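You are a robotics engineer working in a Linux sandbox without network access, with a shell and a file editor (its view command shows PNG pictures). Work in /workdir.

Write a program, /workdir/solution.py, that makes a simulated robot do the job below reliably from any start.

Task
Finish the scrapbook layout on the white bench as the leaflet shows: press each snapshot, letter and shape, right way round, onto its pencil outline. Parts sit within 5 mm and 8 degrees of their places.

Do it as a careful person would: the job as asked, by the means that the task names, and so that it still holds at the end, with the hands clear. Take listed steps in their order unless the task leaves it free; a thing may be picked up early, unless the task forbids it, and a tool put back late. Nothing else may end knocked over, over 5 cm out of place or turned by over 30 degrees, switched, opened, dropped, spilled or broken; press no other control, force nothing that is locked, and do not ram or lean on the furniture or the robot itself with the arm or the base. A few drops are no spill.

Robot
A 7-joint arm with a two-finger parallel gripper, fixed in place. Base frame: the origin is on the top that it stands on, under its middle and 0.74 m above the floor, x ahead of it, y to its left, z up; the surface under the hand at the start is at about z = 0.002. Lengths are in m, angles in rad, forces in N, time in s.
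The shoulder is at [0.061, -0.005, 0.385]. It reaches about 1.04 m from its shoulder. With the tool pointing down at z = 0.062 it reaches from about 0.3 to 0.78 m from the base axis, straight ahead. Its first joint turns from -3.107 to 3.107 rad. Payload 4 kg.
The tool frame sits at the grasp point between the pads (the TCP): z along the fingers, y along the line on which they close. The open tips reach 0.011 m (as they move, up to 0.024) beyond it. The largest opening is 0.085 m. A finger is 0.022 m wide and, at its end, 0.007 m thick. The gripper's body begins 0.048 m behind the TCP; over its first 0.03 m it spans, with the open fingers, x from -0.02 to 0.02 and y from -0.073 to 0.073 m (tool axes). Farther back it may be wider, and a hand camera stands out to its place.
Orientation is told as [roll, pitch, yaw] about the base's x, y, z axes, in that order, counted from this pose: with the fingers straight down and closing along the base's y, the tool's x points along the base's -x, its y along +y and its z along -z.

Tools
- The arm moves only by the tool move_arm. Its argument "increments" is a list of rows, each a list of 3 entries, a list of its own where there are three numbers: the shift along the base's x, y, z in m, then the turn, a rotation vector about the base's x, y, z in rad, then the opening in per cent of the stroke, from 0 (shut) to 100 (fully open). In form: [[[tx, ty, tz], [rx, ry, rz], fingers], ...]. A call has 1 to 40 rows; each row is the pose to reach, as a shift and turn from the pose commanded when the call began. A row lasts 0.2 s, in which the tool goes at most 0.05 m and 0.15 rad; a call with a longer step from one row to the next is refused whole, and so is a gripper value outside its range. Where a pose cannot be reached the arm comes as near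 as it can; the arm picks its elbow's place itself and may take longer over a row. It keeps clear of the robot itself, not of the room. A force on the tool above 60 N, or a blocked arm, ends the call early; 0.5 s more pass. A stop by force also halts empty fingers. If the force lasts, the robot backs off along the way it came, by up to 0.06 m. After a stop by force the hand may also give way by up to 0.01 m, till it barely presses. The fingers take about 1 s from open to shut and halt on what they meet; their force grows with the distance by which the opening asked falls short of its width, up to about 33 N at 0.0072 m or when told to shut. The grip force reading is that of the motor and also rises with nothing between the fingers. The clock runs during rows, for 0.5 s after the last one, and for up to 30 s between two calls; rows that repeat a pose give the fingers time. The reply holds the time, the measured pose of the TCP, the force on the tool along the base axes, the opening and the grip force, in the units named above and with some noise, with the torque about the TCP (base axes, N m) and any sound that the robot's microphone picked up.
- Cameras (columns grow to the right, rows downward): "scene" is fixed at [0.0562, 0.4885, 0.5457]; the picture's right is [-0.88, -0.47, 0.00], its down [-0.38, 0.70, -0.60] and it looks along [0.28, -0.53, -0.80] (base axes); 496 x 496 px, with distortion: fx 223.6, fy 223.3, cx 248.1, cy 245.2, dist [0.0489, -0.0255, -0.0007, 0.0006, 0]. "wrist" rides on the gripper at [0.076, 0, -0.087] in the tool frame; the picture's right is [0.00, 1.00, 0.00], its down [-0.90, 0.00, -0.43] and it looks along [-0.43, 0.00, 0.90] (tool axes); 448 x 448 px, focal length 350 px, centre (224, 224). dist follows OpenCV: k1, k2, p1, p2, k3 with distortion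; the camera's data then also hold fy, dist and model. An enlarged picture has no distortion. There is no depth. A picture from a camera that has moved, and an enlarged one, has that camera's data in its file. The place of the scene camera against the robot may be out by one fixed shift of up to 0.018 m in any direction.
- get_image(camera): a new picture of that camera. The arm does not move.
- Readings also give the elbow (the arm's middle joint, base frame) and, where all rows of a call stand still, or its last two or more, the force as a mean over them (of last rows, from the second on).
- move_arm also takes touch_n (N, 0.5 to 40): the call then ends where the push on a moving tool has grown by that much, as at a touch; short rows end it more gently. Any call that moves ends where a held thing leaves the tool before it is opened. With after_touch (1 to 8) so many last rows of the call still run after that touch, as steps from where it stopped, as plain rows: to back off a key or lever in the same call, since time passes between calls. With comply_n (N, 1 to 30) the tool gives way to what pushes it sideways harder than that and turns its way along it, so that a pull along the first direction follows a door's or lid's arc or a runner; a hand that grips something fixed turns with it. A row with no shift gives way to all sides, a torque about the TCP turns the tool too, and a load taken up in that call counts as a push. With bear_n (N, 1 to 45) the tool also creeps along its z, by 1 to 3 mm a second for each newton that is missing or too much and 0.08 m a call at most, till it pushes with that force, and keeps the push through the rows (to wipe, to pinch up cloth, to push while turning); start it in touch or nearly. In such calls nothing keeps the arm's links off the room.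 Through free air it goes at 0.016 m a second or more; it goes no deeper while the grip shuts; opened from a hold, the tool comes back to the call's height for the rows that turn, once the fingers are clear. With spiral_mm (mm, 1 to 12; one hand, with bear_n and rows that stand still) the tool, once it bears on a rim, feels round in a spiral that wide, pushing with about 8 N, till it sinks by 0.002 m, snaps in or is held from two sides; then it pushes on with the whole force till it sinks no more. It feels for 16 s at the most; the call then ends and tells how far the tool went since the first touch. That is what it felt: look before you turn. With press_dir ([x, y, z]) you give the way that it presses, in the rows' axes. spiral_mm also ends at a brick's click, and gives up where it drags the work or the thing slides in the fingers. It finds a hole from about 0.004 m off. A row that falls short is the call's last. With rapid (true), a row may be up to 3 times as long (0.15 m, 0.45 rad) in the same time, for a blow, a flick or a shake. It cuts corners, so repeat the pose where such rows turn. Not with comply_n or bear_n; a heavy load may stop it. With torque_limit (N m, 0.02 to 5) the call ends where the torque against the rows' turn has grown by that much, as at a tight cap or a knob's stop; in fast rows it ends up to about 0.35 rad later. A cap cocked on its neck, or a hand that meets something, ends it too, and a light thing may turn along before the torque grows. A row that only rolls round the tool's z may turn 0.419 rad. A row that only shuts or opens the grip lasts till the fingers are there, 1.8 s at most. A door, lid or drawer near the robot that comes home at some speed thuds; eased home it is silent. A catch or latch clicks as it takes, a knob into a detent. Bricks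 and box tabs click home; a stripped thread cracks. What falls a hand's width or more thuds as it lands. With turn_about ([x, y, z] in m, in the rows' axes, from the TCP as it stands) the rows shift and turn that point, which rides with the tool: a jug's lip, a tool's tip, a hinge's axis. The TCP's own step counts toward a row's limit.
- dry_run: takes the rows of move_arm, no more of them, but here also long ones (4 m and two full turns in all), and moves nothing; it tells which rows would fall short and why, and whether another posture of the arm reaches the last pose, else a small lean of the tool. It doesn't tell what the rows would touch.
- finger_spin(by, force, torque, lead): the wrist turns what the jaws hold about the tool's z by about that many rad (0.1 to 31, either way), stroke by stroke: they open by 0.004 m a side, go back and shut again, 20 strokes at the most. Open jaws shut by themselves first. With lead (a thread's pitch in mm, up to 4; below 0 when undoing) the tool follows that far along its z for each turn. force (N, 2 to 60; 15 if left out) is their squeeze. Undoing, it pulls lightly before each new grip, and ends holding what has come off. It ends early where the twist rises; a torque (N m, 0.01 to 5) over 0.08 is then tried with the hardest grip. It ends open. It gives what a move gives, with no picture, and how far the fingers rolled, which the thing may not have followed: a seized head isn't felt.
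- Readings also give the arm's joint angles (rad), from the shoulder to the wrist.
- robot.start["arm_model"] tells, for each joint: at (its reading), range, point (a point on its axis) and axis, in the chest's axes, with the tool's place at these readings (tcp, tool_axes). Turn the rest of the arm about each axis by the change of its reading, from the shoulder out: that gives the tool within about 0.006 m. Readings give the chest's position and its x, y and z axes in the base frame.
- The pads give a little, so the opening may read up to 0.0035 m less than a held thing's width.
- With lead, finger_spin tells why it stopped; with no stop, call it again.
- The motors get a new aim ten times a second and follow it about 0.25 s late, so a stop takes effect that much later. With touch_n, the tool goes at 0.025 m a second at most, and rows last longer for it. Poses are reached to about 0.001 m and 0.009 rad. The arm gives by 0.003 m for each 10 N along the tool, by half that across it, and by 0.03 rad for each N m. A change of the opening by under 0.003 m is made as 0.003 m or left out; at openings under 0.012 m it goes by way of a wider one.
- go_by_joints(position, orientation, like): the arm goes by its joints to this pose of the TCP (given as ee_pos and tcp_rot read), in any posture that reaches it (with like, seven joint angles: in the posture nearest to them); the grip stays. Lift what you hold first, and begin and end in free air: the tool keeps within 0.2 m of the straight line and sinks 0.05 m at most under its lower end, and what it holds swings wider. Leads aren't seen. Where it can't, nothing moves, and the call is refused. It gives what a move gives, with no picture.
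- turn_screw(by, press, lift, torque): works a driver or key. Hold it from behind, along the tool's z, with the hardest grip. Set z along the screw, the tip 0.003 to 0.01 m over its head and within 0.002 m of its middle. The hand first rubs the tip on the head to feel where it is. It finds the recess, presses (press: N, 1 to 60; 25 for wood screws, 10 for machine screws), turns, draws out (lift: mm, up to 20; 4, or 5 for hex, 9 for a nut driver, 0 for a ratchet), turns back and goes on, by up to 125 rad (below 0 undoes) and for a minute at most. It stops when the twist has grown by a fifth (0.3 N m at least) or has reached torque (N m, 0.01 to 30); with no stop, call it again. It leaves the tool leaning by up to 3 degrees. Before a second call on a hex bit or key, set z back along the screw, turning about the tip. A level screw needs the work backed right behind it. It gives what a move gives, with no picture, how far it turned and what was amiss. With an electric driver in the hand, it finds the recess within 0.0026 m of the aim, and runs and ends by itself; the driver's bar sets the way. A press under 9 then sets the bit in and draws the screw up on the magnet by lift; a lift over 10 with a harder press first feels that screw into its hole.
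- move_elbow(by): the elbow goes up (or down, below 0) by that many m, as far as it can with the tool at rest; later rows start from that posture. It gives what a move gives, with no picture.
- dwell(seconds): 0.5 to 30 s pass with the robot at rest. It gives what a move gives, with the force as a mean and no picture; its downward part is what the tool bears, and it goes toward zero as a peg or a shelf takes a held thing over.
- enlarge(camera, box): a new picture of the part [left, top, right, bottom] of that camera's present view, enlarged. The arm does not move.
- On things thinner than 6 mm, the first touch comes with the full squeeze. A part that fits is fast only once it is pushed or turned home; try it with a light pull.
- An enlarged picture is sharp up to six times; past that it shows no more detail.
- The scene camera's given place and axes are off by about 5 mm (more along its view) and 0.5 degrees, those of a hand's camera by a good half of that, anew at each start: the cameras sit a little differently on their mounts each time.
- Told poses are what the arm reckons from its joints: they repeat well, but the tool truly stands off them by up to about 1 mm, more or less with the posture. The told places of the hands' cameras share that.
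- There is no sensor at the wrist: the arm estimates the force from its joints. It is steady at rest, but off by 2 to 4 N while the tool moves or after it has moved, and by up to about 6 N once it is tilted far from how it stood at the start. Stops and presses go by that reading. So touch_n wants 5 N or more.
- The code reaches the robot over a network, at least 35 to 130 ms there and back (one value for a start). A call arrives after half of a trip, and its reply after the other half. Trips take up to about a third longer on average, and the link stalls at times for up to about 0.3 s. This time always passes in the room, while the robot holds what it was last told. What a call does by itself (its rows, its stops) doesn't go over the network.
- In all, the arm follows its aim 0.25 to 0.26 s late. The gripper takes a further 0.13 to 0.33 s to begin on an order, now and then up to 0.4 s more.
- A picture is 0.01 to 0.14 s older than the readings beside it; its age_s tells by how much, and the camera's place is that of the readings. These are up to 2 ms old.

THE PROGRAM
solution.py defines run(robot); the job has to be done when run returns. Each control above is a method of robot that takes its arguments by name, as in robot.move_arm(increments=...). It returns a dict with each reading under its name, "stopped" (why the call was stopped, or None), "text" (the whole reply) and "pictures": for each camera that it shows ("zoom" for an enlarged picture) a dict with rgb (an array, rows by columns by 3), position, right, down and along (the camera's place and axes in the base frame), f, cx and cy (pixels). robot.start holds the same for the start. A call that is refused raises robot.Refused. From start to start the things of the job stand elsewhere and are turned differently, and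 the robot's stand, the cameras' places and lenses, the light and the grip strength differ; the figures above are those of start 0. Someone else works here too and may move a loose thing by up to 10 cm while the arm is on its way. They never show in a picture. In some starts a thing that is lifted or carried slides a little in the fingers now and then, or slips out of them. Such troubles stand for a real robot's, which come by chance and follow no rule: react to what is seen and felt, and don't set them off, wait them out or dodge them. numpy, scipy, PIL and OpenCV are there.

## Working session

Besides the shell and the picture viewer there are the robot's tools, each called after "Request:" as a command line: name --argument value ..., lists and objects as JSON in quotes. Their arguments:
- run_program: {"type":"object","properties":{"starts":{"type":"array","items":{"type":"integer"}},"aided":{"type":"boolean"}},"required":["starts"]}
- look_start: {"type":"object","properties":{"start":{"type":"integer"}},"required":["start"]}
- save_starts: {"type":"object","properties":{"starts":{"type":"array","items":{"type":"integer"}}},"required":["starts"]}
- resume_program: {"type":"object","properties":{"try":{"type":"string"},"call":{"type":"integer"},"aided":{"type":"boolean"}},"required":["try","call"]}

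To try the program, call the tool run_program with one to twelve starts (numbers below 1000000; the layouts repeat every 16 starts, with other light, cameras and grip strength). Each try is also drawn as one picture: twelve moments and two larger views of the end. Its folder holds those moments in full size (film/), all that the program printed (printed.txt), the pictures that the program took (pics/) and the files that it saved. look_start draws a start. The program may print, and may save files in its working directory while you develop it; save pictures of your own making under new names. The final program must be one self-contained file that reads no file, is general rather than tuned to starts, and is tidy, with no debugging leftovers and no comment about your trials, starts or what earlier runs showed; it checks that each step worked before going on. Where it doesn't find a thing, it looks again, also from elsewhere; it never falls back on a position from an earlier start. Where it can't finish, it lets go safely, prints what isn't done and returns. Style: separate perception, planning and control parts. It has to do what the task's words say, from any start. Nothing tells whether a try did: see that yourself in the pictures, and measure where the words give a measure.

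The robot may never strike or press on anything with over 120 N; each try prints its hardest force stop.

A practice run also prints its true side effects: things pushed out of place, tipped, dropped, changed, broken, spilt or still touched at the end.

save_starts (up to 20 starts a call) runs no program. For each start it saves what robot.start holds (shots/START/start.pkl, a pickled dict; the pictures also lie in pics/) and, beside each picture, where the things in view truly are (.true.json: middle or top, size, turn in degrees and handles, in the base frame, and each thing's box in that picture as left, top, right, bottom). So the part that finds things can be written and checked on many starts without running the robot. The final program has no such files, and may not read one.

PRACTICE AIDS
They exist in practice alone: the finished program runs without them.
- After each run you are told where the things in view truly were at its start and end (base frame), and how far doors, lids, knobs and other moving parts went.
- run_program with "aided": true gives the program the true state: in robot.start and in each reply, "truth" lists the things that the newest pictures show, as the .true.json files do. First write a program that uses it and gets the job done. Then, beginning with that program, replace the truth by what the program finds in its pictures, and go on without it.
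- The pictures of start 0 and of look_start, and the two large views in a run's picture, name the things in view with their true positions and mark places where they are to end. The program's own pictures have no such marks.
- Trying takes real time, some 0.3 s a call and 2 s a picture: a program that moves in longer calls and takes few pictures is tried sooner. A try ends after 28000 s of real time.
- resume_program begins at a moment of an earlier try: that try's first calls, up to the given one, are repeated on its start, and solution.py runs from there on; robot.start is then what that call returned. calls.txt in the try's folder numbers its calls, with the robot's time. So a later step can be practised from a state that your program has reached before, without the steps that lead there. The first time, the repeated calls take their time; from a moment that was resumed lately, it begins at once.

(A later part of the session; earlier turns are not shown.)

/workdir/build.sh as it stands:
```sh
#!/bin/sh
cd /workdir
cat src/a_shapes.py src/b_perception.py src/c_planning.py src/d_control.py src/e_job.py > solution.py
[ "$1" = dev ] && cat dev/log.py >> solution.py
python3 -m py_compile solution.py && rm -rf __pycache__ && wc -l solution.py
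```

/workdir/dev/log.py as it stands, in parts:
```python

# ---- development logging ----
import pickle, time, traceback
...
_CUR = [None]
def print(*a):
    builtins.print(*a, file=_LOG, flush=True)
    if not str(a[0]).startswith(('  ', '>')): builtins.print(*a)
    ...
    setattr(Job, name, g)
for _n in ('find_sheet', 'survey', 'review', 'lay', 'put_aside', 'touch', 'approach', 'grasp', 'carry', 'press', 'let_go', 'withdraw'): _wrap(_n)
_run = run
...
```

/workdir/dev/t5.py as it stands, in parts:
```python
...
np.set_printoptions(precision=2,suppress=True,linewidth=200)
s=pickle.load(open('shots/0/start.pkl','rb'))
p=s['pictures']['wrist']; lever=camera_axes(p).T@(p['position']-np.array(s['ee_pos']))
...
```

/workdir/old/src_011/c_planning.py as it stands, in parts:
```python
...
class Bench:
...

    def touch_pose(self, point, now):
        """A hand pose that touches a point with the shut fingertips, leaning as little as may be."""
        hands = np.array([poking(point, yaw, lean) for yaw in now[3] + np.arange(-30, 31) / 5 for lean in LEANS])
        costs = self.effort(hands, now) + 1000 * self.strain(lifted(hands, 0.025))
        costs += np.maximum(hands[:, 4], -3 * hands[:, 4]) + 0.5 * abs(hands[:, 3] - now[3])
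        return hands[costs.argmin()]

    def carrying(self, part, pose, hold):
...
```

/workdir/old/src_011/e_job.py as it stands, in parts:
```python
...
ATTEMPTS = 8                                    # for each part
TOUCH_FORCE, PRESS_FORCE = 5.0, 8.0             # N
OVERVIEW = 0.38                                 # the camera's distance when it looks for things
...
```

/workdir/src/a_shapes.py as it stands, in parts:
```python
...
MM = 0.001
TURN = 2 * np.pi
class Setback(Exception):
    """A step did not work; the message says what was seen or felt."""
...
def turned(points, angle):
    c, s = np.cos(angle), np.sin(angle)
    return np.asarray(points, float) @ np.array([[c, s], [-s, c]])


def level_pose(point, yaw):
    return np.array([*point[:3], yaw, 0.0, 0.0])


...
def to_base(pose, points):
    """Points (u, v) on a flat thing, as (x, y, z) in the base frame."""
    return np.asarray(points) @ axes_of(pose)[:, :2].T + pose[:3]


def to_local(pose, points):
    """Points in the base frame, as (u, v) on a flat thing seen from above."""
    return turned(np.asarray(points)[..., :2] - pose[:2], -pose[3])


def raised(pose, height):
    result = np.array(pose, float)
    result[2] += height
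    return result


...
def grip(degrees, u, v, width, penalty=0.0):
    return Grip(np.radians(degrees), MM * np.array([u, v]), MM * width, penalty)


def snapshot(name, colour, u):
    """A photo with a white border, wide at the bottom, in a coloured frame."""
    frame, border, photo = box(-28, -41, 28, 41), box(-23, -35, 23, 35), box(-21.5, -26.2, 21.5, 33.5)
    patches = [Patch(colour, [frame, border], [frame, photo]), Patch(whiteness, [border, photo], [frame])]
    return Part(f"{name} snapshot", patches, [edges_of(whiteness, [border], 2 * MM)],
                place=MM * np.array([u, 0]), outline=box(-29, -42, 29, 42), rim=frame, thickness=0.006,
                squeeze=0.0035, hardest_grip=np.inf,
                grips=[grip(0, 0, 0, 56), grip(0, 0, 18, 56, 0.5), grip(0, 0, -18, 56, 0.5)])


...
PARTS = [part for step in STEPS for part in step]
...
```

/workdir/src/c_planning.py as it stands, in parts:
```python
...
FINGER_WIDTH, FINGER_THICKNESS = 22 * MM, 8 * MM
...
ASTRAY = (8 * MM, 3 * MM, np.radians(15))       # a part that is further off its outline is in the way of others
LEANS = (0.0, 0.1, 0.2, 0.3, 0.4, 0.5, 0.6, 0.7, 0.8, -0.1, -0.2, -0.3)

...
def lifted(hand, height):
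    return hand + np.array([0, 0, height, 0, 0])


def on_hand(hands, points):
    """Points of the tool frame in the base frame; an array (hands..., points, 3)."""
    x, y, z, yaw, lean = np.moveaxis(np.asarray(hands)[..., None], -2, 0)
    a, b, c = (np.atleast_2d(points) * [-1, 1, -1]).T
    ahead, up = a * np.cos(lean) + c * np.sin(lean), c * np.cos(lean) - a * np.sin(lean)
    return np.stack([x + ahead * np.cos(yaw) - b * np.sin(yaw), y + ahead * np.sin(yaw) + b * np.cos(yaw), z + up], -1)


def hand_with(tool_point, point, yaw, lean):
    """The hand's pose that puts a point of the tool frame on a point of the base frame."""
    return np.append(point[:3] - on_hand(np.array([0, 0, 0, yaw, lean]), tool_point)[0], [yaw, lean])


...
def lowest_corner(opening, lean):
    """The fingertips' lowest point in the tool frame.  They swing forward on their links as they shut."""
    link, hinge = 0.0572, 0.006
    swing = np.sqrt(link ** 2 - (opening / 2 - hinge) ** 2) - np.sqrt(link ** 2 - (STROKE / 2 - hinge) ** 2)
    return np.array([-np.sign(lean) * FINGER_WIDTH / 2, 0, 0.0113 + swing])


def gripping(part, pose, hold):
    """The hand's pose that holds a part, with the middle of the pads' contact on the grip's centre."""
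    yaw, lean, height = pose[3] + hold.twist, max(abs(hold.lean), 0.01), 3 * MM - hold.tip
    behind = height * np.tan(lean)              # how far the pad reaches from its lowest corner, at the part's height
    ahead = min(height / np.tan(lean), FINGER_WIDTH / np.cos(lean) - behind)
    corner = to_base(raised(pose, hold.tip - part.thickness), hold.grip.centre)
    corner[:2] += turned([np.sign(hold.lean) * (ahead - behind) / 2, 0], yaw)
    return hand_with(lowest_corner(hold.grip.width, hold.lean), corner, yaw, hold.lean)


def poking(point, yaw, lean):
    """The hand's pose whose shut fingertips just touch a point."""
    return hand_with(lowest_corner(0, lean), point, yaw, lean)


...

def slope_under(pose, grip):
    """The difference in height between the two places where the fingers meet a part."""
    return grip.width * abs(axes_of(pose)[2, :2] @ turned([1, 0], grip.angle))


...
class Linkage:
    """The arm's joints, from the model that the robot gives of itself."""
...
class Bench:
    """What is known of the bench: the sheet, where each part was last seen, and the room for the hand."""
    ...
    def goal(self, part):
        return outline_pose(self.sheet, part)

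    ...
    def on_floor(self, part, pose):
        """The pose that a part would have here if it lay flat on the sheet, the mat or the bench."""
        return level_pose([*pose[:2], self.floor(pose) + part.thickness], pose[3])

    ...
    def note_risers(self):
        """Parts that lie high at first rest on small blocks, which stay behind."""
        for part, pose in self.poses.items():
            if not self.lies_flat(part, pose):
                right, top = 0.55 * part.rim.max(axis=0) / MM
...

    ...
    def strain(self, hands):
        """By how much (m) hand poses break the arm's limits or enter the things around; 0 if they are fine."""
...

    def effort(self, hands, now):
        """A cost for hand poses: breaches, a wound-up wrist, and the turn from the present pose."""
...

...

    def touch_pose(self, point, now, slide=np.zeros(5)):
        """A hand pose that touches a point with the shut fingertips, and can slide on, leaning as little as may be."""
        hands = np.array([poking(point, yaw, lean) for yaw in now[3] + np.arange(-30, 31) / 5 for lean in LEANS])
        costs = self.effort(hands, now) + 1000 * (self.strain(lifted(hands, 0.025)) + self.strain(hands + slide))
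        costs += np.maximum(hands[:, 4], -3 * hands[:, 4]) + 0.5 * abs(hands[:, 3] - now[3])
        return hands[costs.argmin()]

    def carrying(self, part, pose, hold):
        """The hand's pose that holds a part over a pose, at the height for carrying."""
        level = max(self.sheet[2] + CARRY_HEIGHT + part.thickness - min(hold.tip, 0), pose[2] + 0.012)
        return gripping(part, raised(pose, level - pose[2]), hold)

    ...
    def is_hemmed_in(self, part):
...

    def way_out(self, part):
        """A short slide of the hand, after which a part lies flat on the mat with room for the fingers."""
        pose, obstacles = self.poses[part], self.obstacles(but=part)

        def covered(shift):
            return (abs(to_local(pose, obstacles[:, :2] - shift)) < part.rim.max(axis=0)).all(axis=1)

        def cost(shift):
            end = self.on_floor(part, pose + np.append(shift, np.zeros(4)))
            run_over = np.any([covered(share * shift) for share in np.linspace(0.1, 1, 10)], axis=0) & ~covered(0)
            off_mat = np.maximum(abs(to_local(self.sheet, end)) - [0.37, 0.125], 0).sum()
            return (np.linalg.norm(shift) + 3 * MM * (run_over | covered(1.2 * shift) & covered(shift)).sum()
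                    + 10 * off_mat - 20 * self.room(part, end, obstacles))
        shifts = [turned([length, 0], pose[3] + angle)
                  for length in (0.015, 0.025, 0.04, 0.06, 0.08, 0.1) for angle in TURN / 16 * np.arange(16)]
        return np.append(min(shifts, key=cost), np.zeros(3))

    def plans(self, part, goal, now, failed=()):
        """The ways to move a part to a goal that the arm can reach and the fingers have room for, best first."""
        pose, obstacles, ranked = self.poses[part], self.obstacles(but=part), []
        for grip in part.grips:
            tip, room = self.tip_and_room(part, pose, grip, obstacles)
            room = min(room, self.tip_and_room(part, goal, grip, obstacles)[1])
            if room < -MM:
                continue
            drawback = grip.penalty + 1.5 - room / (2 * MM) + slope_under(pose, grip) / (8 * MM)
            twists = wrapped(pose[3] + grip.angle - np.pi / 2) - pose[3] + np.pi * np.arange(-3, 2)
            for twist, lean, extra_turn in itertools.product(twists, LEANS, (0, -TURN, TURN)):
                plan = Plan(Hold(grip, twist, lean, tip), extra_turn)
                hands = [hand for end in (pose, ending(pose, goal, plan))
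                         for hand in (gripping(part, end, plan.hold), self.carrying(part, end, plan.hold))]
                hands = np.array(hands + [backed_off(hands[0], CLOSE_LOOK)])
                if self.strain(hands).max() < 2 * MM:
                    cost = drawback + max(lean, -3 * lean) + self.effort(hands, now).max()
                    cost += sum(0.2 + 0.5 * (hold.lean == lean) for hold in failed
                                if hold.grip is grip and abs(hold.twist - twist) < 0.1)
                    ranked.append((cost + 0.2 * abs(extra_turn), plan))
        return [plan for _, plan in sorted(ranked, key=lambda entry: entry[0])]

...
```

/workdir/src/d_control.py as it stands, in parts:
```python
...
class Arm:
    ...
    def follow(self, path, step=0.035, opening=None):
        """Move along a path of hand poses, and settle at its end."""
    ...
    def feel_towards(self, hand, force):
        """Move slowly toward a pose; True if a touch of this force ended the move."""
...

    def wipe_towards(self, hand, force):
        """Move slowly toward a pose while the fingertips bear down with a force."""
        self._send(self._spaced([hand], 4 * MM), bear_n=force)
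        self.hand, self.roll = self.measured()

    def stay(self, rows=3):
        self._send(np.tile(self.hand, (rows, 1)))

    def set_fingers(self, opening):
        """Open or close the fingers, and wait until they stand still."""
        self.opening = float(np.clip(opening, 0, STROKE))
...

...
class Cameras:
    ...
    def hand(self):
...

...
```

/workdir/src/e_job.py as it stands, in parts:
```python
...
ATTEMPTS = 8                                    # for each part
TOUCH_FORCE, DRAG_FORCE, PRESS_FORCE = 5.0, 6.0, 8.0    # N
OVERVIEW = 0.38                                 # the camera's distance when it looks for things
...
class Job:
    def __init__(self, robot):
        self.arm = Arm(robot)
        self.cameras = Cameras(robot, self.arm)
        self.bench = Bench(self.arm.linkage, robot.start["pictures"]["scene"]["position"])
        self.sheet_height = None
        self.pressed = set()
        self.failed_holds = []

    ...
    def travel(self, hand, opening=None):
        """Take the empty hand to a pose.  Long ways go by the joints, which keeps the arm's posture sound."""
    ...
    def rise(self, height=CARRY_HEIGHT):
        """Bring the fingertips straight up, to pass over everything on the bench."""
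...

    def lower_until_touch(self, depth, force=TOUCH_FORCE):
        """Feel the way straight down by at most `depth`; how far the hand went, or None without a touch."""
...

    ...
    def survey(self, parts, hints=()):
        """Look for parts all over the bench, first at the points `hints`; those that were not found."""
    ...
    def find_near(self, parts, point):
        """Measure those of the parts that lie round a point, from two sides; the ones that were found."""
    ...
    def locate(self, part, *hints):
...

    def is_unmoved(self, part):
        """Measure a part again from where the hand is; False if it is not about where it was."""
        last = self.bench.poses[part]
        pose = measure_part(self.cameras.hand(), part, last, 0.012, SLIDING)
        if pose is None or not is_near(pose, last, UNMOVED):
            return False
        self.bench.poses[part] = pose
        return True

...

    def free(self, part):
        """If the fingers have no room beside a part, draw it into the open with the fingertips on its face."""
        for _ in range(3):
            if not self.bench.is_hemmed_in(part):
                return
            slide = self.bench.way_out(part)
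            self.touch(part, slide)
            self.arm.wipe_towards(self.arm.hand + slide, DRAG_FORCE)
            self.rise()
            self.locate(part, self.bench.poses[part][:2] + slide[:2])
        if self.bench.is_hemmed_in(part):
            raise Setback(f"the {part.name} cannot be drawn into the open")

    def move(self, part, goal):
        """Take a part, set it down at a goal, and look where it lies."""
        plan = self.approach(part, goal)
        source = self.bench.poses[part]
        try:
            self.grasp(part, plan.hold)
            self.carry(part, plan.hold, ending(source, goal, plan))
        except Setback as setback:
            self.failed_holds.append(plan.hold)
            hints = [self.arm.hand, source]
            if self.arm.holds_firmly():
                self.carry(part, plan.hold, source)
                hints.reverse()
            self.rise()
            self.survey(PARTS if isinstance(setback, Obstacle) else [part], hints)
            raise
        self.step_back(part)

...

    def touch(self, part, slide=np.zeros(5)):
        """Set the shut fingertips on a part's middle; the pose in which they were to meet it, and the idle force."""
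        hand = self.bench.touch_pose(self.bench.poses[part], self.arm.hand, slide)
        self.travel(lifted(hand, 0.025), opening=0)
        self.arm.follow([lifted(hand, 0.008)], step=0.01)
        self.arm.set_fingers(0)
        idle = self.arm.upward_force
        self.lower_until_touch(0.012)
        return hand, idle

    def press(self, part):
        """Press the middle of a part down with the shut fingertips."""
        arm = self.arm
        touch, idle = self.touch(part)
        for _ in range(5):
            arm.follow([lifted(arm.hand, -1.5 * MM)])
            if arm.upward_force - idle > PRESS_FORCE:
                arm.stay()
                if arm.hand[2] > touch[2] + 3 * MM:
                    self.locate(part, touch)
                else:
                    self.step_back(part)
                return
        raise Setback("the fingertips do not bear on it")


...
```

View /workdir/v/leaf.png

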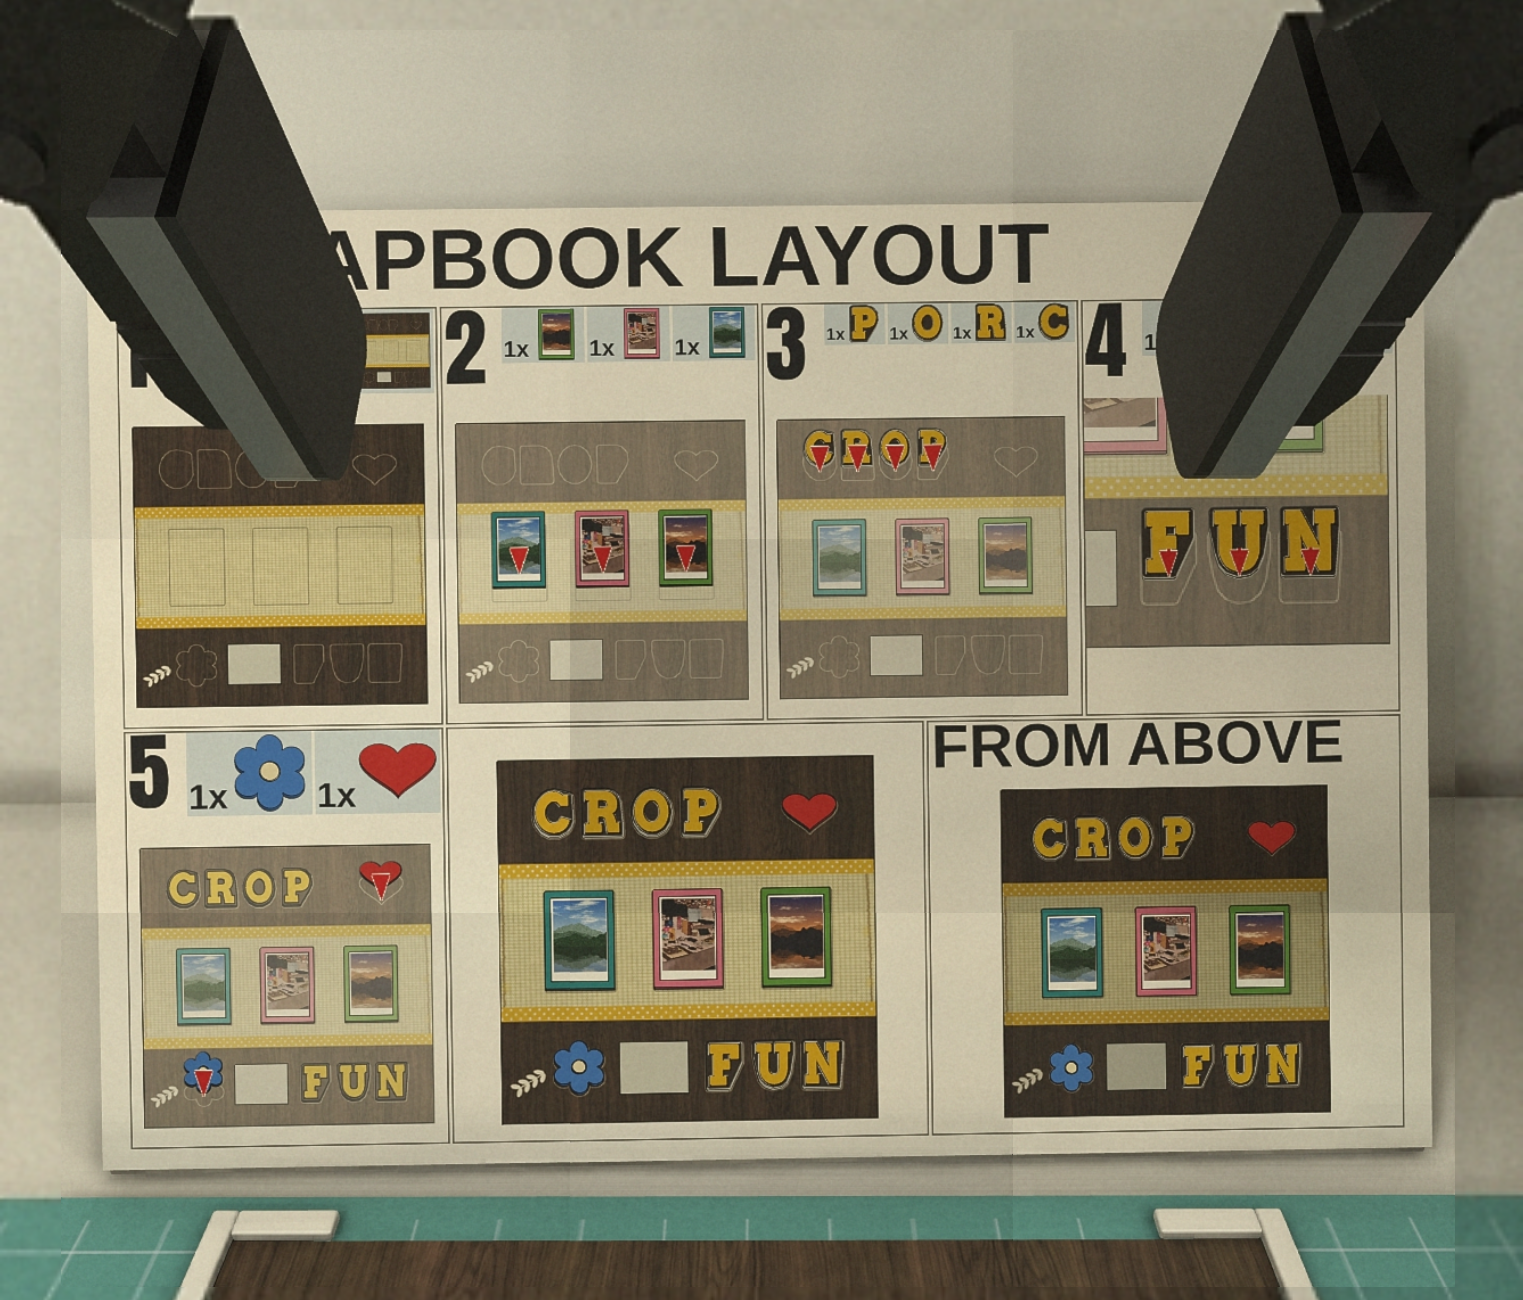

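```bash
cd /workdir && python3 - <<'EOF'
def sub(path, a, b, count=1):
    s = open(path).read()
    assert s.count(a) >= 1, (path, a)
    open(path, 'w').write(s.replace(a, b, count))
def between(path, a, b, new):
    s = open(path).read()
    i = s.index(a); j = s.index(b, i)
    open(path, 'w').write(s[:i] + new + s[j:])
A, P, C, J = 'src/a_shapes.py', 'src/c_planning.py', 'src/d_control.py', 'src/e_job.py'

between(P, "def gripping(part, pose, hold):", "def poking(", '''def reaching(point, yaw, lean, opening, height):
    """The hand's pose whose fingertips reach down to a point, with their pads centred on it a little higher up."""
    slant = max(abs(lean), 0.01)
    behind = height * np.tan(slant)             # how far a pad reaches from its lowest corner, at that height
    ahead = min(height / np.tan(slant), FINGER_WIDTH / np.cos(slant) - behind)
    corner = point + np.append(turned([np.sign(lean) * (ahead - behind) / 2, 0], yaw), 0)
    return hand_with(lowest_corner(opening, lean), corner, yaw, lean)


def gripping(part, pose, hold):
    """The hand's pose that holds a part at a pose."""
    tips = to_base(raised(pose, hold.tip - part.thickness), hold.grip.centre)
    return reaching(tips, pose[3] + hold.twist, hold.lean, hold.grip.width, 3 * MM - hold.tip)


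''')
between(P, "    def touch_pose(self, point, now", "    def carrying(self", '''    def touch_pose(self, point, now):
        """A hand pose that touches a point with the shut fingertips, leaning as little as may be."""
        hands = np.array([poking(point, yaw, lean) for yaw in now[3] + np.arange(-30, 31) / 5 for lean in LEANS])
        costs = self.effort(hands, now) + 1000 * self.strain(lifted(hands, 0.025))
        return hands[np.argmin(costs + lean_cost(hands[:, 4]) + 0.5 * abs(hands[:, 3] - now[3]))]

''')
sub(P, '''def slope_under(pose, grip):''', '''def lean_cost(lean):
    """Upright fingers work best, and those that lean toward the camera hide what they hold."""
    return np.maximum(lean, -3 * lean)


def slope_under(pose, grip):''')
sub(P, "cost = drawback + max(lean, -3 * lean) +", "cost = drawback + lean_cost(lean) +")
between(P, "    def way_out(self, part):", "    def plans(self", '''    def cost_of_sliding(self, part, shift, obstacles):
        """A slide is to be short, to run into nothing, and to end on the mat with room for the fingers."""
        pose = self.poses[part]
        covered = np.array([(abs(to_local(pose, obstacles - share * shift)) < part.rim.max(axis=0)).all(axis=1)
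                            for share in np.linspace(0, 1, 12)])
        end = pose + np.append(shift, np.zeros(3))
        end = end if covered[-1].any() else self.on_floor(part, end)
        front = part.radius * shift / np.linalg.norm(shift)
        climb = max(0.0, self.floor(end[:3] + front) - self.floor(pose[:3] + front))
        off_mat = np.maximum(abs(to_local(self.sheet, end)) - [0.37, 0.125], 0).sum()
        run_over = (covered.any(axis=0) & ~covered[0]).sum()
        return (30 * np.linalg.norm(shift) + 0.2 * run_over
                + (climb + 0.2 * off_mat - self.room(part, end, obstacles)) / MM)

    def push_lanes(self, part):
        """The ways in which the shut fingertips can push a part from a side: a cost, their first and last place."""
        pose, obstacles, run_up = self.poses[part], self.obstacles(but=part), FINGER_THICKNESS + 4 * MM
        for angle, aside, length in itertools.product(TURN / 4 * np.arange(4), (0, -0.01, 0.01), PUSH_LENGTHS):
            edge = to_base(pose, turned([turned(part.rim, -angle)[:, 0].min(), aside], angle))
            ahead = np.append(turned([1, 0], pose[3] + angle), 0)
            ends = edge + np.outer([-run_up, length - FINGER_THICKNESS], ahead)
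            along, across = turned((obstacles - edge)[:, :2], -pose[3] - angle).T
            in_lane = (abs(across) < FINGER_WIDTH / 2 + MM) & (along > -run_up - FINGER_THICKNESS) & (along < length)
            floor = max(self.floor(end) for end in ends)
            ends[:, 2] = level = obstacles[in_lane, 2].max(initial=floor) + MM
            if level < edge[2] - 2 * MM:
                cost = self.cost_of_sliding(part, length * ahead, obstacles)
                yield cost + 50 * abs(aside) + 300 * (level - floor), ends

    def push(self, part, now):
        """The hand's first and last pose for the push that best brings a part into the open, or None."""
        options = []
        for cost, ends in sorted(self.push_lanes(part), key=lambda lane: lane[0])[:12]:
            bearing = np.arctan2(*(ends[1] - ends[0])[1::-1])
            for yaw, lean in itertools.product(bearing + np.pi * np.arange(-3.5, 2), LEANS):
                hands = np.array([reaching(end, yaw, lean, 0, 3 * MM) for end in ends])
                if self.strain(np.vstack([hands, lifted(hands, 0.025)])).max() < 2 * MM:
                    options.append((cost + lean_cost(lean) + self.effort(hands, now).max(), hands))
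        return min(options, key=lambda option: option[0], default=(0, None))[1]

''')
sub(P, "LEANS = (0.0,", "PUSH_LENGTHS = (0.015, 0.025, 0.04, 0.055, 0.07, 0.09)\nLEANS = (0.0,")
between(C, "    def wipe_towards(", "    def stay(", "")
sub(J, "TOUCH_FORCE, DRAG_FORCE, PRESS_FORCE = 5.0, 6.0, 8.0    # N", "TOUCH_FORCE, PRESS_FORCE = 5.0, 8.0             # N")
between(J, "    def free(self, part):", "    def move(self, part, goal):", '''    def free(self, part):
        """If the fingers have no room beside a part, push it into the open."""
        for _ in range(4):
            if not self.bench.is_hemmed_in(part):
                return
            self.push(part)
        raise Setback(f"the {part.name} stays hemmed in")

    def push(self, part):
        """Push a part from its side with the shut fingertips, and look where it and its neighbours lie."""
        arm, pose = self.arm, self.bench.poses[part]
        ends = self.bench.push(part, arm.hand)
        if ends is None:
            raise Setback(f"the fingers get at the {part.name} from no side")
        self.travel(lifted(ends[0], 0.03), opening=0)
        arm.set_fingers(0)
        self.lower_until_touch(0.03)
        shift = ends[1] - ends[0]
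        if arm.hand[2] < ends[0][2] + 2 * MM:
            arm.feel_towards(arm.hand + shift, TOUCH_FORCE + 3)
            arm.follow([arm.hand - 2 * MM * shift / np.linalg.norm(shift)])
        self.rise()
        self.look_round(part, pose[:2] + shift[:2] / 2)

''')
between(J, "    def touch(self, part", "        for _ in range(5):\n            arm.follow([lifted(arm.hand, -1.5", '''    def press(self, part):
        """Press the middle of a part down with the shut fingertips."""
        arm = self.arm
        touch = self.bench.touch_pose(self.bench.poses[part], arm.hand)
        self.travel(lifted(touch, 0.025), opening=0)
        arm.follow([lifted(touch, 0.008)], step=0.01)
        arm.set_fingers(0)
        idle = arm.upward_force
        self.lower_until_touch(0.012)
''')
sub(J, '''    def is_unmoved(self, part):''', '''    def look_round(self, part, *hints):
        """Find a part again after a mishap, and measure the parts round it, which it may have shifted."""
        self.locate(part, *hints)
        pose = self.bench.poses[part]
        near = [other for other, place in self.bench.poses.items()
                if other is not part and np.linalg.norm((place - pose)[:2]) < part.radius + other.radius + 0.01]
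        if near:
            self.find_near(near, pose[:3])

    def is_unmoved(self, part):''')
sub(J, '''            self.survey(PARTS if isinstance(setback, Obstacle) else [part], hints)
            raise
''', '''            if isinstance(setback, Obstacle):
                self.survey(PARTS, hints)
            else:
                self.look_round(part, *hints)
            raise
''')
sub('dev/log.py', "'touch', 'approach'", "'push', 'approach'")
EOF
./build.sh && cat > dev/t10.py <<'EOF'
import time,pickle
exec(open('solution.py').read().split('# ---- development')[0])
np.set_printoptions(precision=3,suppress=True,linewidth=200)
Q=dict(C=(-291,8),R=(-357,86),O=(-225,-70),P=(-357,8),F=(-357,-70),U=(-291,86),N=(-225,8),heart=(-291,-73),flower=(-225,86),teal=(282,80),pink=(235,-40),green=(330,-40))
key=lambda p:p.name.replace('letter ','').replace(' snapshot','')
by={key(p):p for p in PARTS}
st=pickle.load(open('shots/0/start.pkl','rb')); L=Linkage(st)
def case(name, laid, u, v, yaw=0, dz=0, tilt=0):
    b=Bench(L,st['pictures']['scene']['position']); b.sheet=S=level_pose([0.31,0.12,0.004],-np.pi/2)
    for p in PARTS: b.poses[p]=level_pose(to_base(raised(S,0.007+p.thickness),MM*np.array(Q[key(p)])),S[3])
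    b.note_risers()
    for p in PARTS[:laid]: b.poses[p]=b.goal(p)
    p=by[name]; pose=b.on_floor(p,level_pose(to_base(S,MM*np.array([u,v])),S[3]+np.radians(yaw))); pose[2]+=dz*MM; pose[4]=np.radians(tilt)
    b.poses[p]=pose; now=np.array([0.3,0.1,0.28,-3.1,0.2]); t=time.time()
    room=b.room(p,pose,b.obstacles(p)); out=f'{name} {u,v,yaw,dz,tilt} room {room*1e3:.1f}'
    if room<0:
        e=b.push(p,now)
        out+=' NONE' if e is None else f' push from {to_local(S,e[0])*1e3} by {turned((e[1]-e[0])[:2],-S[3])*1e3} tipz {on_hand(e[0],lowest_corner(0,e[0][4]))[0,2]*1e3:.1f} yaw/lean {e[0][3:]}'
    else:
        pl=b.plans(p,b.goal(p),now); out+=f' plans {len(pl)}'+(f' {pl[0].hold}' if pl else '')
    print(out, f'cpu {time.time()-t:.1f}')
case('U',8,3,-67,18); case('pink',1,150,-26); case('pink',1,25,-4); case('pink',1,45,-7,0,3.5,-7); case('pink',1,45,-7,0,3.5,7)
case('pink',1,130,-20,0,3.5,7);case('pink',1,130,-20,0,3.5,-7); case('pink',1,88,-14,0,6); case('green',0,199,-34,0,4.5,10); case('green',0,300,-34,0,4.5,-10); case('teal',2,44,40,0,6); case('teal',2,-60,5)
case('R',5,-60,70,10); case('U',8,44,-20,0,4,0); case('F',9,45,-66,0); case('C',6,-100,66,30)
EOF
python3 dev/t10.py | sed -E 's/ +/ /g; s/np.float64//g' | cut -c1-230
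```

```text
1507 solution.py
U (3, -67, 18, 0, 0) room -3.7 push from [ 29.667 -57.167] by [-27.581 -8.961] tipz 5.0 yaw/lean [-2.827 -0.2 ] cpu 0.4
pink (150, -26, 0, 0, 0) room -6.0 push from [150. 27.] by [ -0. -19.] tipz 5.0 yaw/lean [-1.571 0. ] cpu 0.5
pink (25, -4, 0, 0, 0) room -7.0 push from [25. 49.] by [ -0. -44.] tipz 5.0 yaw/lean [-1.571 0. ] cpu 0.5
pink (45, -7, 0, 3.5, -7) room -4.6 push from [45. 46.] by [ -0. -44.] tipz 5.0 yaw/lean [-1.571 0. ] cpu 0.5
pink (45, -7, 0, 3.5, 7) room -4.6 push from [45. 46.] by [ -0. -44.] tipz 5.0 yaw/lean [-1.571 0. ] cpu 0.4
pink (130, -20, 0, 3.5, 7) room -5.6 push from [130. 33.] by [ -0. -29.] tipz 5.0 yaw/lean [-1.571 0. ] cpu 0.5
pink (130, -20, 0, 3.5, -7) room -5.6 push from [130. 33.] by [ -0. -29.] tipz 5.0 yaw/lean [-1.571 0. ] cpu 0.4
pink (88, -14, 0, 6, 0) room 3.0 plans 15 Hold(grip=Grip(angle=(0.0), centre=array([0., 0.]), width=0.056, penalty=0.0), twist=(-1.5707963267948966), lean=-0.1, tip=(0.001)) cpu 0.3
green (199, -34, 0, 4.5, 10) room -6.5 push from [191.336 -87. ] by [ 0. 44.] tipz 4.0 yaw/lean [-1.571 0.4 ] cpu 0.4
green (300, -34, 0, 4.5, -10) room -5.0 push from [300. 19.] by [ -0. -59.] tipz 4.0 yaw/lean [-4.712 0. ] cpu 0.5
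teal (44, 40, 0, 6, 0) room 3.0 plans 38 Hold(grip=Grip(angle=(0.0), centre=array([0., 0.]), width=0.056, penalty=0.0), twist=(-1.5707963267948966), lean=0.0, tip=(0.001)) cpu 0.3
teal (-60, 5, 0, 0, 0) room -4.0 push from [-60. -48.] by [ 0. 44.] tipz 5.0 yaw/lean [-1.571 0. ] cpu 0.4
R (-60, 70, 10, 0, 0) room 3.0 plans 0 cpu 0.0
U (44, -20, 0, 4, 0) room 3.0 plans 4 Hold(grip=Grip(angle=(1.5707963267948966), centre=array([0., 0.]), width=0.04, penalty=0.0), twist=(-3.141592653589793), lean=0.5, tip=(-0.002)) cpu 0.1
F (45, -66, 0, 0, 0) room 3.0 plans 5 Hold(grip=Grip(angle=(1.5707963267948966), centre=array([-0.004, 0. ]), width=0.04, penalty=0.0), twist=(-3.141592653589793), lean=0.4, tip=(0.00040000000000000105)) cpu 0.1
C (-100, 66, 30, 0, 0) room -1.4 push from [-70.426 71.527] by [-16.454 -9.5 ] tipz 5.0 yaw/lean [-2.618 0. ] cpu 0.4
```

```bash
cd /workdir && cat > dev/drop.py <<'EOF'


# ---- development: let each part fall once on its way, to exercise the recovery ----
_mh, _dropped, _rng = Job.move_holding, set(), [None]
def _dropping(self, path, step):
    if _rng[0] is None: _rng[0] = np.random.default_rng(int(self.cameras.robot.start['pictures']['wrist']['rgb'].sum()) + SEED)
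    part = _CUR[0]
    if len(path) > 5 and part not in _dropped and np.linalg.norm(path[-1][:2] - path[0][:2]) > 0.05:
        _dropped.add(part)
        k = int(_rng[0].integers(2, len(path) - 1))
        self.arm.follow(path[:k], step)
        self.arm.set_fingers(self.arm.width + 0.008)
        print('DROP', part.name, k, np.round(1e3 * to_local(self.bench.sheet, self.arm.hand)))
        raise Setback('dropped for the test')
    return _mh(self, path, step)
Job.move_holding = _dropping
SEED = 0
EOF
cat > dev/end.py <<'EOF'
"""end.py RUN... : errors of the last true poses in the log's store"""
EOF
./build.sh dev && cat dev/drop.py >> solution.py
```

```text
1582 solution.py
```

Request:
run_program --starts '[0,3,10,6]' --aided true

```text
start 0: the program ran to its end; ended at 2139 s after 1563 calls; force stops 0; side effects: sp heart is still touched; picture: runs/019_start0/film.png
truly, at the start (base frame, m): foam sticker c middle [0.318, 0.411, 0.014], turned -90.0 degrees; foam sticker r middle [0.396, 0.477, 0.014], turned -90.0 degrees; foam sticker o middle [0.24, 0.345, 0.014], turned -90.0 degrees; foam sticker p middle [0.318, 0.477, 0.014], turned -90.0 degrees; foam sticker f middle [0.24, 0.477, 0.014], turned -90.0 degrees; foam sticker u middle [0.396, 0.411, 0.014], turned -90.0 degrees; foam sticker n middle [0.318, 0.345, 0.014], turned -90.0 degrees; teal framed snapshot middle [0.39, -0.162, 0.014], turned -90.0 degrees; pink framed snapshot middle [0.27, -0.115, 0.014], turned -90.0 degrees; green framed snapshot middle [0.27, -0.21, 0.014], turned -90.0 degrees; red foam heart middle [0.237, 0.411, 0.014], turned -90.0 degrees; blue foam flower middle [0.396, 0.345, 0.015], turned -90.0 degrees; scrapbook layout leaflet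 middle [0.586, 0.114, 0.133], turned -89.0 degrees; pencil marked layout sheet middle [0.31, 0.12, 0.004], turned -90.0 degrees
truly, at the end (base frame, m): foam sticker c middle [0.417, 0.228, 0.008], turned -90.0 degrees; foam sticker r middle [0.417, 0.186, 0.008], turned -90.0 degrees; foam sticker o middle [0.416, 0.147, 0.008], turned -90.0 degrees; foam sticker p middle [0.417, 0.108, 0.008], turned -91.0 degrees; foam sticker f middle [0.204, 0.092, 0.008], turned -90.0 degrees; foam sticker u middle [0.204, 0.052, 0.008], turned -90.0 degrees; foam sticker n middle [0.203, 0.011, 0.008], turned -90.0 degrees; teal framed snapshot middle [0.311, 0.21, 0.007], turned -90.0 degrees; pink framed snapshot middle [0.311, 0.119, 0.007], turned -91.0 degrees; green framed snapshot middle [0.31, 0.031, 0.007], turned -90.0 degrees; red foam heart middle [0.314, 0.081, 0.251], turned -142.0 degrees; blue foam flower middle [0.203, 0.21, 0.008], turned -90.0 degrees; pencil marked layout sheet middle [0.31, 0.12, 0.004], turned -90.0 degrees; scrapbook layout leaflet middle [0.586, 0.114, 0.133], turned -89.0 degrees
DROP green snapshot 20 [183.   3.]
While laying the green snapshot: dropped for the test
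DROP pink snapshot 24 [55. -8.]
While laying the pink snapshot: dropped for the test
DROP teal snapshot 28 [-51.   8.]
While laying the teal snapshot: dropped for the test
DROP letter P 16 [-178.   57.]
While laying the letter P: dropped for the test
DROP letter O 8 [-179.  -29.]
While laying the letter O: dropped for the test
DROP letter R 26 [-121.  103.]
While laying the letter R: dropped for the test
DROP letter C 11 [-230.   40.]
While laying the letter C: dropped for the test
DROP letter N 13 [-97. -39.]
While laying the letter N: dropped for the test
DROP letter U 12 [-164.   15.]
While laying the letter U: dropped for the test
While laying the letter U: stopped in row 4: the held thing left the tool; the commanded pose is now the measured one
While laying the letter U: stopped in row 1: the held thing left the tool; the commanded pose is now the measured one
DROP letter F 3 [-339.  -74.]
While laying the letter F: the arm fell short of its pose
DROP flower 14 [-167.    2.]
While laying the flower: dropped for the test
While laying the flower: stopped in row 4: the held thing left the tool; the commanded pose is now the measured one
DROP heart 10 [-174.  -14.]
While laying the heart: the heart is not to be seen
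While laying the heart: the heart is not to be seen
While laying the heart: the heart is not to be seen
While laying the heart: the heart is not to be seen
While laying the heart: the heart is not to be seen
While laying the heart: the heart is not to be seen
While laying the heart: the heart is not to be seen
While laying the heart: the heart is not to be seen
Giving up: laying the heart failed
Not done: heart
real 2967 cpu 228 calls 1563

start 3: the program ran to its end; ended at 1370 s after 966 calls; force stops 0; side effects: none; picture: runs/019_start3/film.png
truly, at the start (base frame, m): foam sticker c middle [0.586, 0.136, 0.014], turned -135.0 degrees; foam sticker r middle [0.688, 0.128, 0.014], turned -135.0 degrees; foam sticker o middle [0.484, 0.145, 0.014], turned -135.0 degrees; foam sticker p middle [0.633, 0.183, 0.014], turned -135.0 degrees; foam sticker f middle [0.578, 0.238, 0.014], turned -135.0 degrees; foam sticker u middle [0.641, 0.081, 0.014], turned -135.0 degrees; foam sticker n middle [0.54, 0.09, 0.014], turned -135.0 degrees; teal framed snapshot middle [0.232, -0.32, 0.014], turned -135.0 degrees; pink framed snapshot middle [0.18, -0.202, 0.014], turned -135.0 degrees; green framed snapshot middle [0.113, -0.269, 0.014], turned -135.0 degrees; red foam heart middle [0.529, 0.194, 0.014], turned -135.0 degrees; blue foam flower middle [0.595, 0.035, 0.015], turned -135.0 degrees; scrapbook layout leaflet middle [0.63, -0.187, 0.133], turned -134.0 degrees; pencil marked layout sheet middle [0.375, -0.064, 0.004], turned -135.0 degrees
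truly, at the end (base frame, m): foam sticker c middle [0.527, -0.063, 0.008], turned -134.0 degrees; foam sticker r middle [0.5, -0.09, 0.008], turned -135.0 degrees; foam sticker o middle [0.472, -0.118, 0.008], turned -139.0 degrees; foam sticker p middle [0.442, -0.148, 0.008], turned -135.0 degrees; foam sticker f middle [0.281, -0.009, 0.008], turned -135.0 degrees; foam sticker u middle [0.252, -0.037, 0.008], turned -136.0 degrees; foam sticker n middle [0.225, -0.065, 0.008], turned -135.0 degrees; teal framed snapshot middle [0.438, -0.001, 0.007], turned -134.0 degrees; pink framed snapshot middle [0.376, -0.064, 0.007], turned -135.0 degrees; green framed snapshot middle [0.313, -0.125, 0.007], turned -135.0 degrees; red foam heart middle [0.378, -0.209, 0.007], turned -135.0 degrees; blue foam flower middle [0.363, 0.075, 0.008], turned -135.0 degrees; pencil marked layout sheet middle [0.375, -0.064, 0.004], turned -135.0 degrees; scrapbook layout leaflet middle [0.63, -0.187, 0.133], turned -134.0 degrees
DROP green snapshot 27 [121.   3.]
While laying the green snapshot: dropped for the test
DROP pink snapshot 8 [180. -29.]
While laying the pink snapshot: dropped for the test
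DROP teal snapshot 27 [-39.  11.]
While laying the teal snapshot: dropped for the test
DROP letter P 16 [-178.   57.]
While laying the letter P: dropped for the test
DROP letter O 15 [-133.   12.]
While laying the letter O: dropped for the test
While laying the letter O: stopped in row 7: the held thing left the tool; the commanded pose is now the measured one
DROP letter R 20 [-178.   99.]
While laying the letter R: dropped for the test
While laying the letter R: stopped in row 6: the held thing left the tool; the commanded pose is now the measured one
DROP letter C 26 [-138.   90.]
While laying the letter C: dropped for the test
DROP letter N 14 [-84. -42.]
While laying the letter N: dropped for the test
DROP letter U 12 [-163.   15.]
While laying the letter U: dropped for the test
DROP letter F 2 [-351.  -71.]
While laying the letter F: dropped for the test
DROP flower 27 [-108.  -81.]
While laying the flower: dropped for the test
DROP heart 27 [47. 88.]
While laying the heart: dropped for the test
All parts are pressed onto their outlines.
real 1666 cpu 101 calls 966

start 10: the program ran to its end; ended at 304 s after 126 calls; force stops 0; side effects: none; picture: runs/019_start10/film.png
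truly, at the start (base frame, m): foam sticker c middle [0.318, 0.461, 0.014], turned -90.0 degrees; foam sticker r middle [0.396, 0.527, 0.014], turned -90.0 degrees; foam sticker o middle [0.24, 0.395, 0.014], turned -90.0 degrees; foam sticker p middle [0.318, 0.527, 0.014], turned -90.0 degrees; foam sticker f middle [0.24, 0.527, 0.014], turned -90.0 degrees; foam sticker u middle [0.396, 0.461, 0.014], turned -90.0 degrees; foam sticker n middle [0.318, 0.395, 0.014], turned -90.0 degrees; teal framed snapshot middle [0.39, -0.112, 0.014], turned -90.0 degrees; pink framed snapshot middle [0.27, -0.065, 0.014], turned -90.0 degrees; green framed snapshot middle [0.27, -0.16, 0.014], turned -90.0 degrees; red foam heart middle [0.237, 0.461, 0.014], turned -90.0 degrees; blue foam flower middle [0.396, 0.395, 0.015], turned -90.0 degrees; scrapbook layout leaflet middle [0.579, 0.17, 0.133], turned -90.0 degrees; pencil marked layout sheet middle [0.31, 0.17, 0.004], turned -90.0 degrees
truly, at the end (base frame, m): foam sticker c middle [0.318, 0.461, 0.014], turned -90.0 degrees; foam sticker r middle [0.396, 0.527, 0.014], turned -90.0 degrees; foam sticker o middle [0.24, 0.395, 0.014], turned -90.0 degrees; foam sticker p middle [0.318, 0.527, 0.014], turned -90.0 degrees; foam sticker f middle [0.24, 0.527, 0.014], turned -90.0 degrees; foam sticker u middle [0.396, 0.461, 0.014], turned -90.0 degrees; foam sticker n middle [0.318, 0.395, 0.014], turned -90.0 degrees; teal framed snapshot middle [0.39, -0.112, 0.014], turned -90.0 degrees; pink framed snapshot middle [0.27, -0.065, 0.014], turned -90.0 degrees; green framed snapshot middle [0.27, -0.16, 0.014], turned -90.0 degrees; red foam heart middle [0.237, 0.461, 0.014], turned -90.0 degrees; blue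 foam flower middle [0.396, 0.395, 0.015], turned -90.0 degrees; pencil marked layout sheet middle [0.31, 0.17, 0.004], turned -90.0 degrees; scrapbook layout leaflet middle [0.579, 0.17, 0.133], turned -90.0 degrees
While finding the sheet: the pictures of the sheet disagree
While finding the sheet: the pictures of the sheet disagree
While finding the sheet: the pictures of the sheet disagree
While finding the sheet: the pictures of the sheet disagree
While finding the sheet: the pictures of the sheet disagree
While finding the sheet: the pictures of the sheet disagree
While finding the sheet: the pictures of the sheet disagree
While finding the sheet: the pictures of the sheet disagree
Giving up: finding the sheet failed
Not done: green snapshot, pink snapshot, teal snapshot, letter P, letter O, letter R, letter C, letter N, letter U, letter F, flower, heart
real 309 cpu 47 calls 126

start 6: the program ran to its end; ended at 1133 s after 933 calls; force stops 0; side effects: sp p is still touched; picture: runs/019_start6/film.png
truly, at the start (base frame, m): foam sticker c middle [0.318, 0.411, 0.014], turned -90.0 degrees; foam sticker r middle [0.396, 0.477, 0.014], turned -90.0 degrees; foam sticker o middle [0.24, 0.345, 0.014], turned -90.0 degrees; foam sticker p middle [0.318, 0.477, 0.014], turned -90.0 degrees; foam sticker f middle [0.24, 0.477, 0.014], turned -90.0 degrees; foam sticker u middle [0.396, 0.411, 0.014], turned -90.0 degrees; foam sticker n middle [0.318, 0.345, 0.014], turned -90.0 degrees; teal framed snapshot middle [0.39, -0.162, 0.014], turned -90.0 degrees; pink framed snapshot middle [0.27, -0.115, 0.014], turned -90.0 degrees; green framed snapshot middle [0.27, -0.21, 0.014], turned -90.0 degrees; red foam heart middle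 [0.237, 0.411, 0.014], turned -90.0 degrees; blue foam flower middle [0.396, 0.345, 0.015], turned -90.0 degrees; scrapbook layout leaflet middle [0.58, 0.135, 0.133], turned -90.0 degrees; pencil marked layout sheet middle [0.31, 0.12, 0.004], turned -90.0 degrees
truly, at the end (base frame, m): foam sticker c middle [0.318, 0.411, 0.014], turned -90.0 degrees; foam sticker r middle [0.396, 0.477, 0.014], turned -90.0 degrees; foam sticker o middle [0.24, 0.345, 0.014], turned -90.0 degrees; foam sticker p middle [0.314, 0.081, 0.253], turned -160.0 degrees; foam sticker f middle [0.24, 0.477, 0.014], turned -90.0 degrees; foam sticker u middle [0.396, 0.411, 0.014], turned -90.0 degrees; foam sticker n middle [0.318, 0.345, 0.014], turned -90.0 degrees; teal framed snapshot middle [0.309, 0.208, 0.007], turned -90.0 degrees; pink framed snapshot middle [0.309, 0.119, 0.007], turned -91.0 degrees; green framed snapshot middle [0.31, 0.032, 0.007], turned -90.0 degrees; red foam heart middle [0.237, 0.411, 0.014], turned -90.0 degrees; blue foam flower middle [0.396, 0.345, 0.015], turned -90.0 degrees; pencil marked layout sheet middle [0.31, 0.12, 0.004], turned -90.0 degrees; scrapbook layout leaflet middle [0.58, 0.135, 0.133], turned -90.0 degrees
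DROP green snapshot 14 [232.  -4.]
While laying the green snapshot: dropped for the test
DROP pink snapshot 12 [149. -24.]
While laying the pink snapshot: dropped for the test
DROP teal snapshot 11 [159.  53.]
While laying the teal snapshot: dropped for the test
DROP letter P 9 [-264.   34.]
While laying the letter P: the letter P is not to be seen
While laying the letter P: the letter P is not to be seen
While laying the letter P: the letter P is not to be seen
While laying the letter P: the letter P is not to be seen
While laying the letter P: the letter P is not to be seen
While laying the letter P: the letter P is not to be seen
While laying the letter P: the letter P is not to be seen
While laying the letter P: the letter P is not to be seen
Giving up: laying the letter P failed
Not done: letter P, letter O, letter R, letter C, letter N, letter U, letter F, flower, heart
real 1848 cpu 224 calls 933
```

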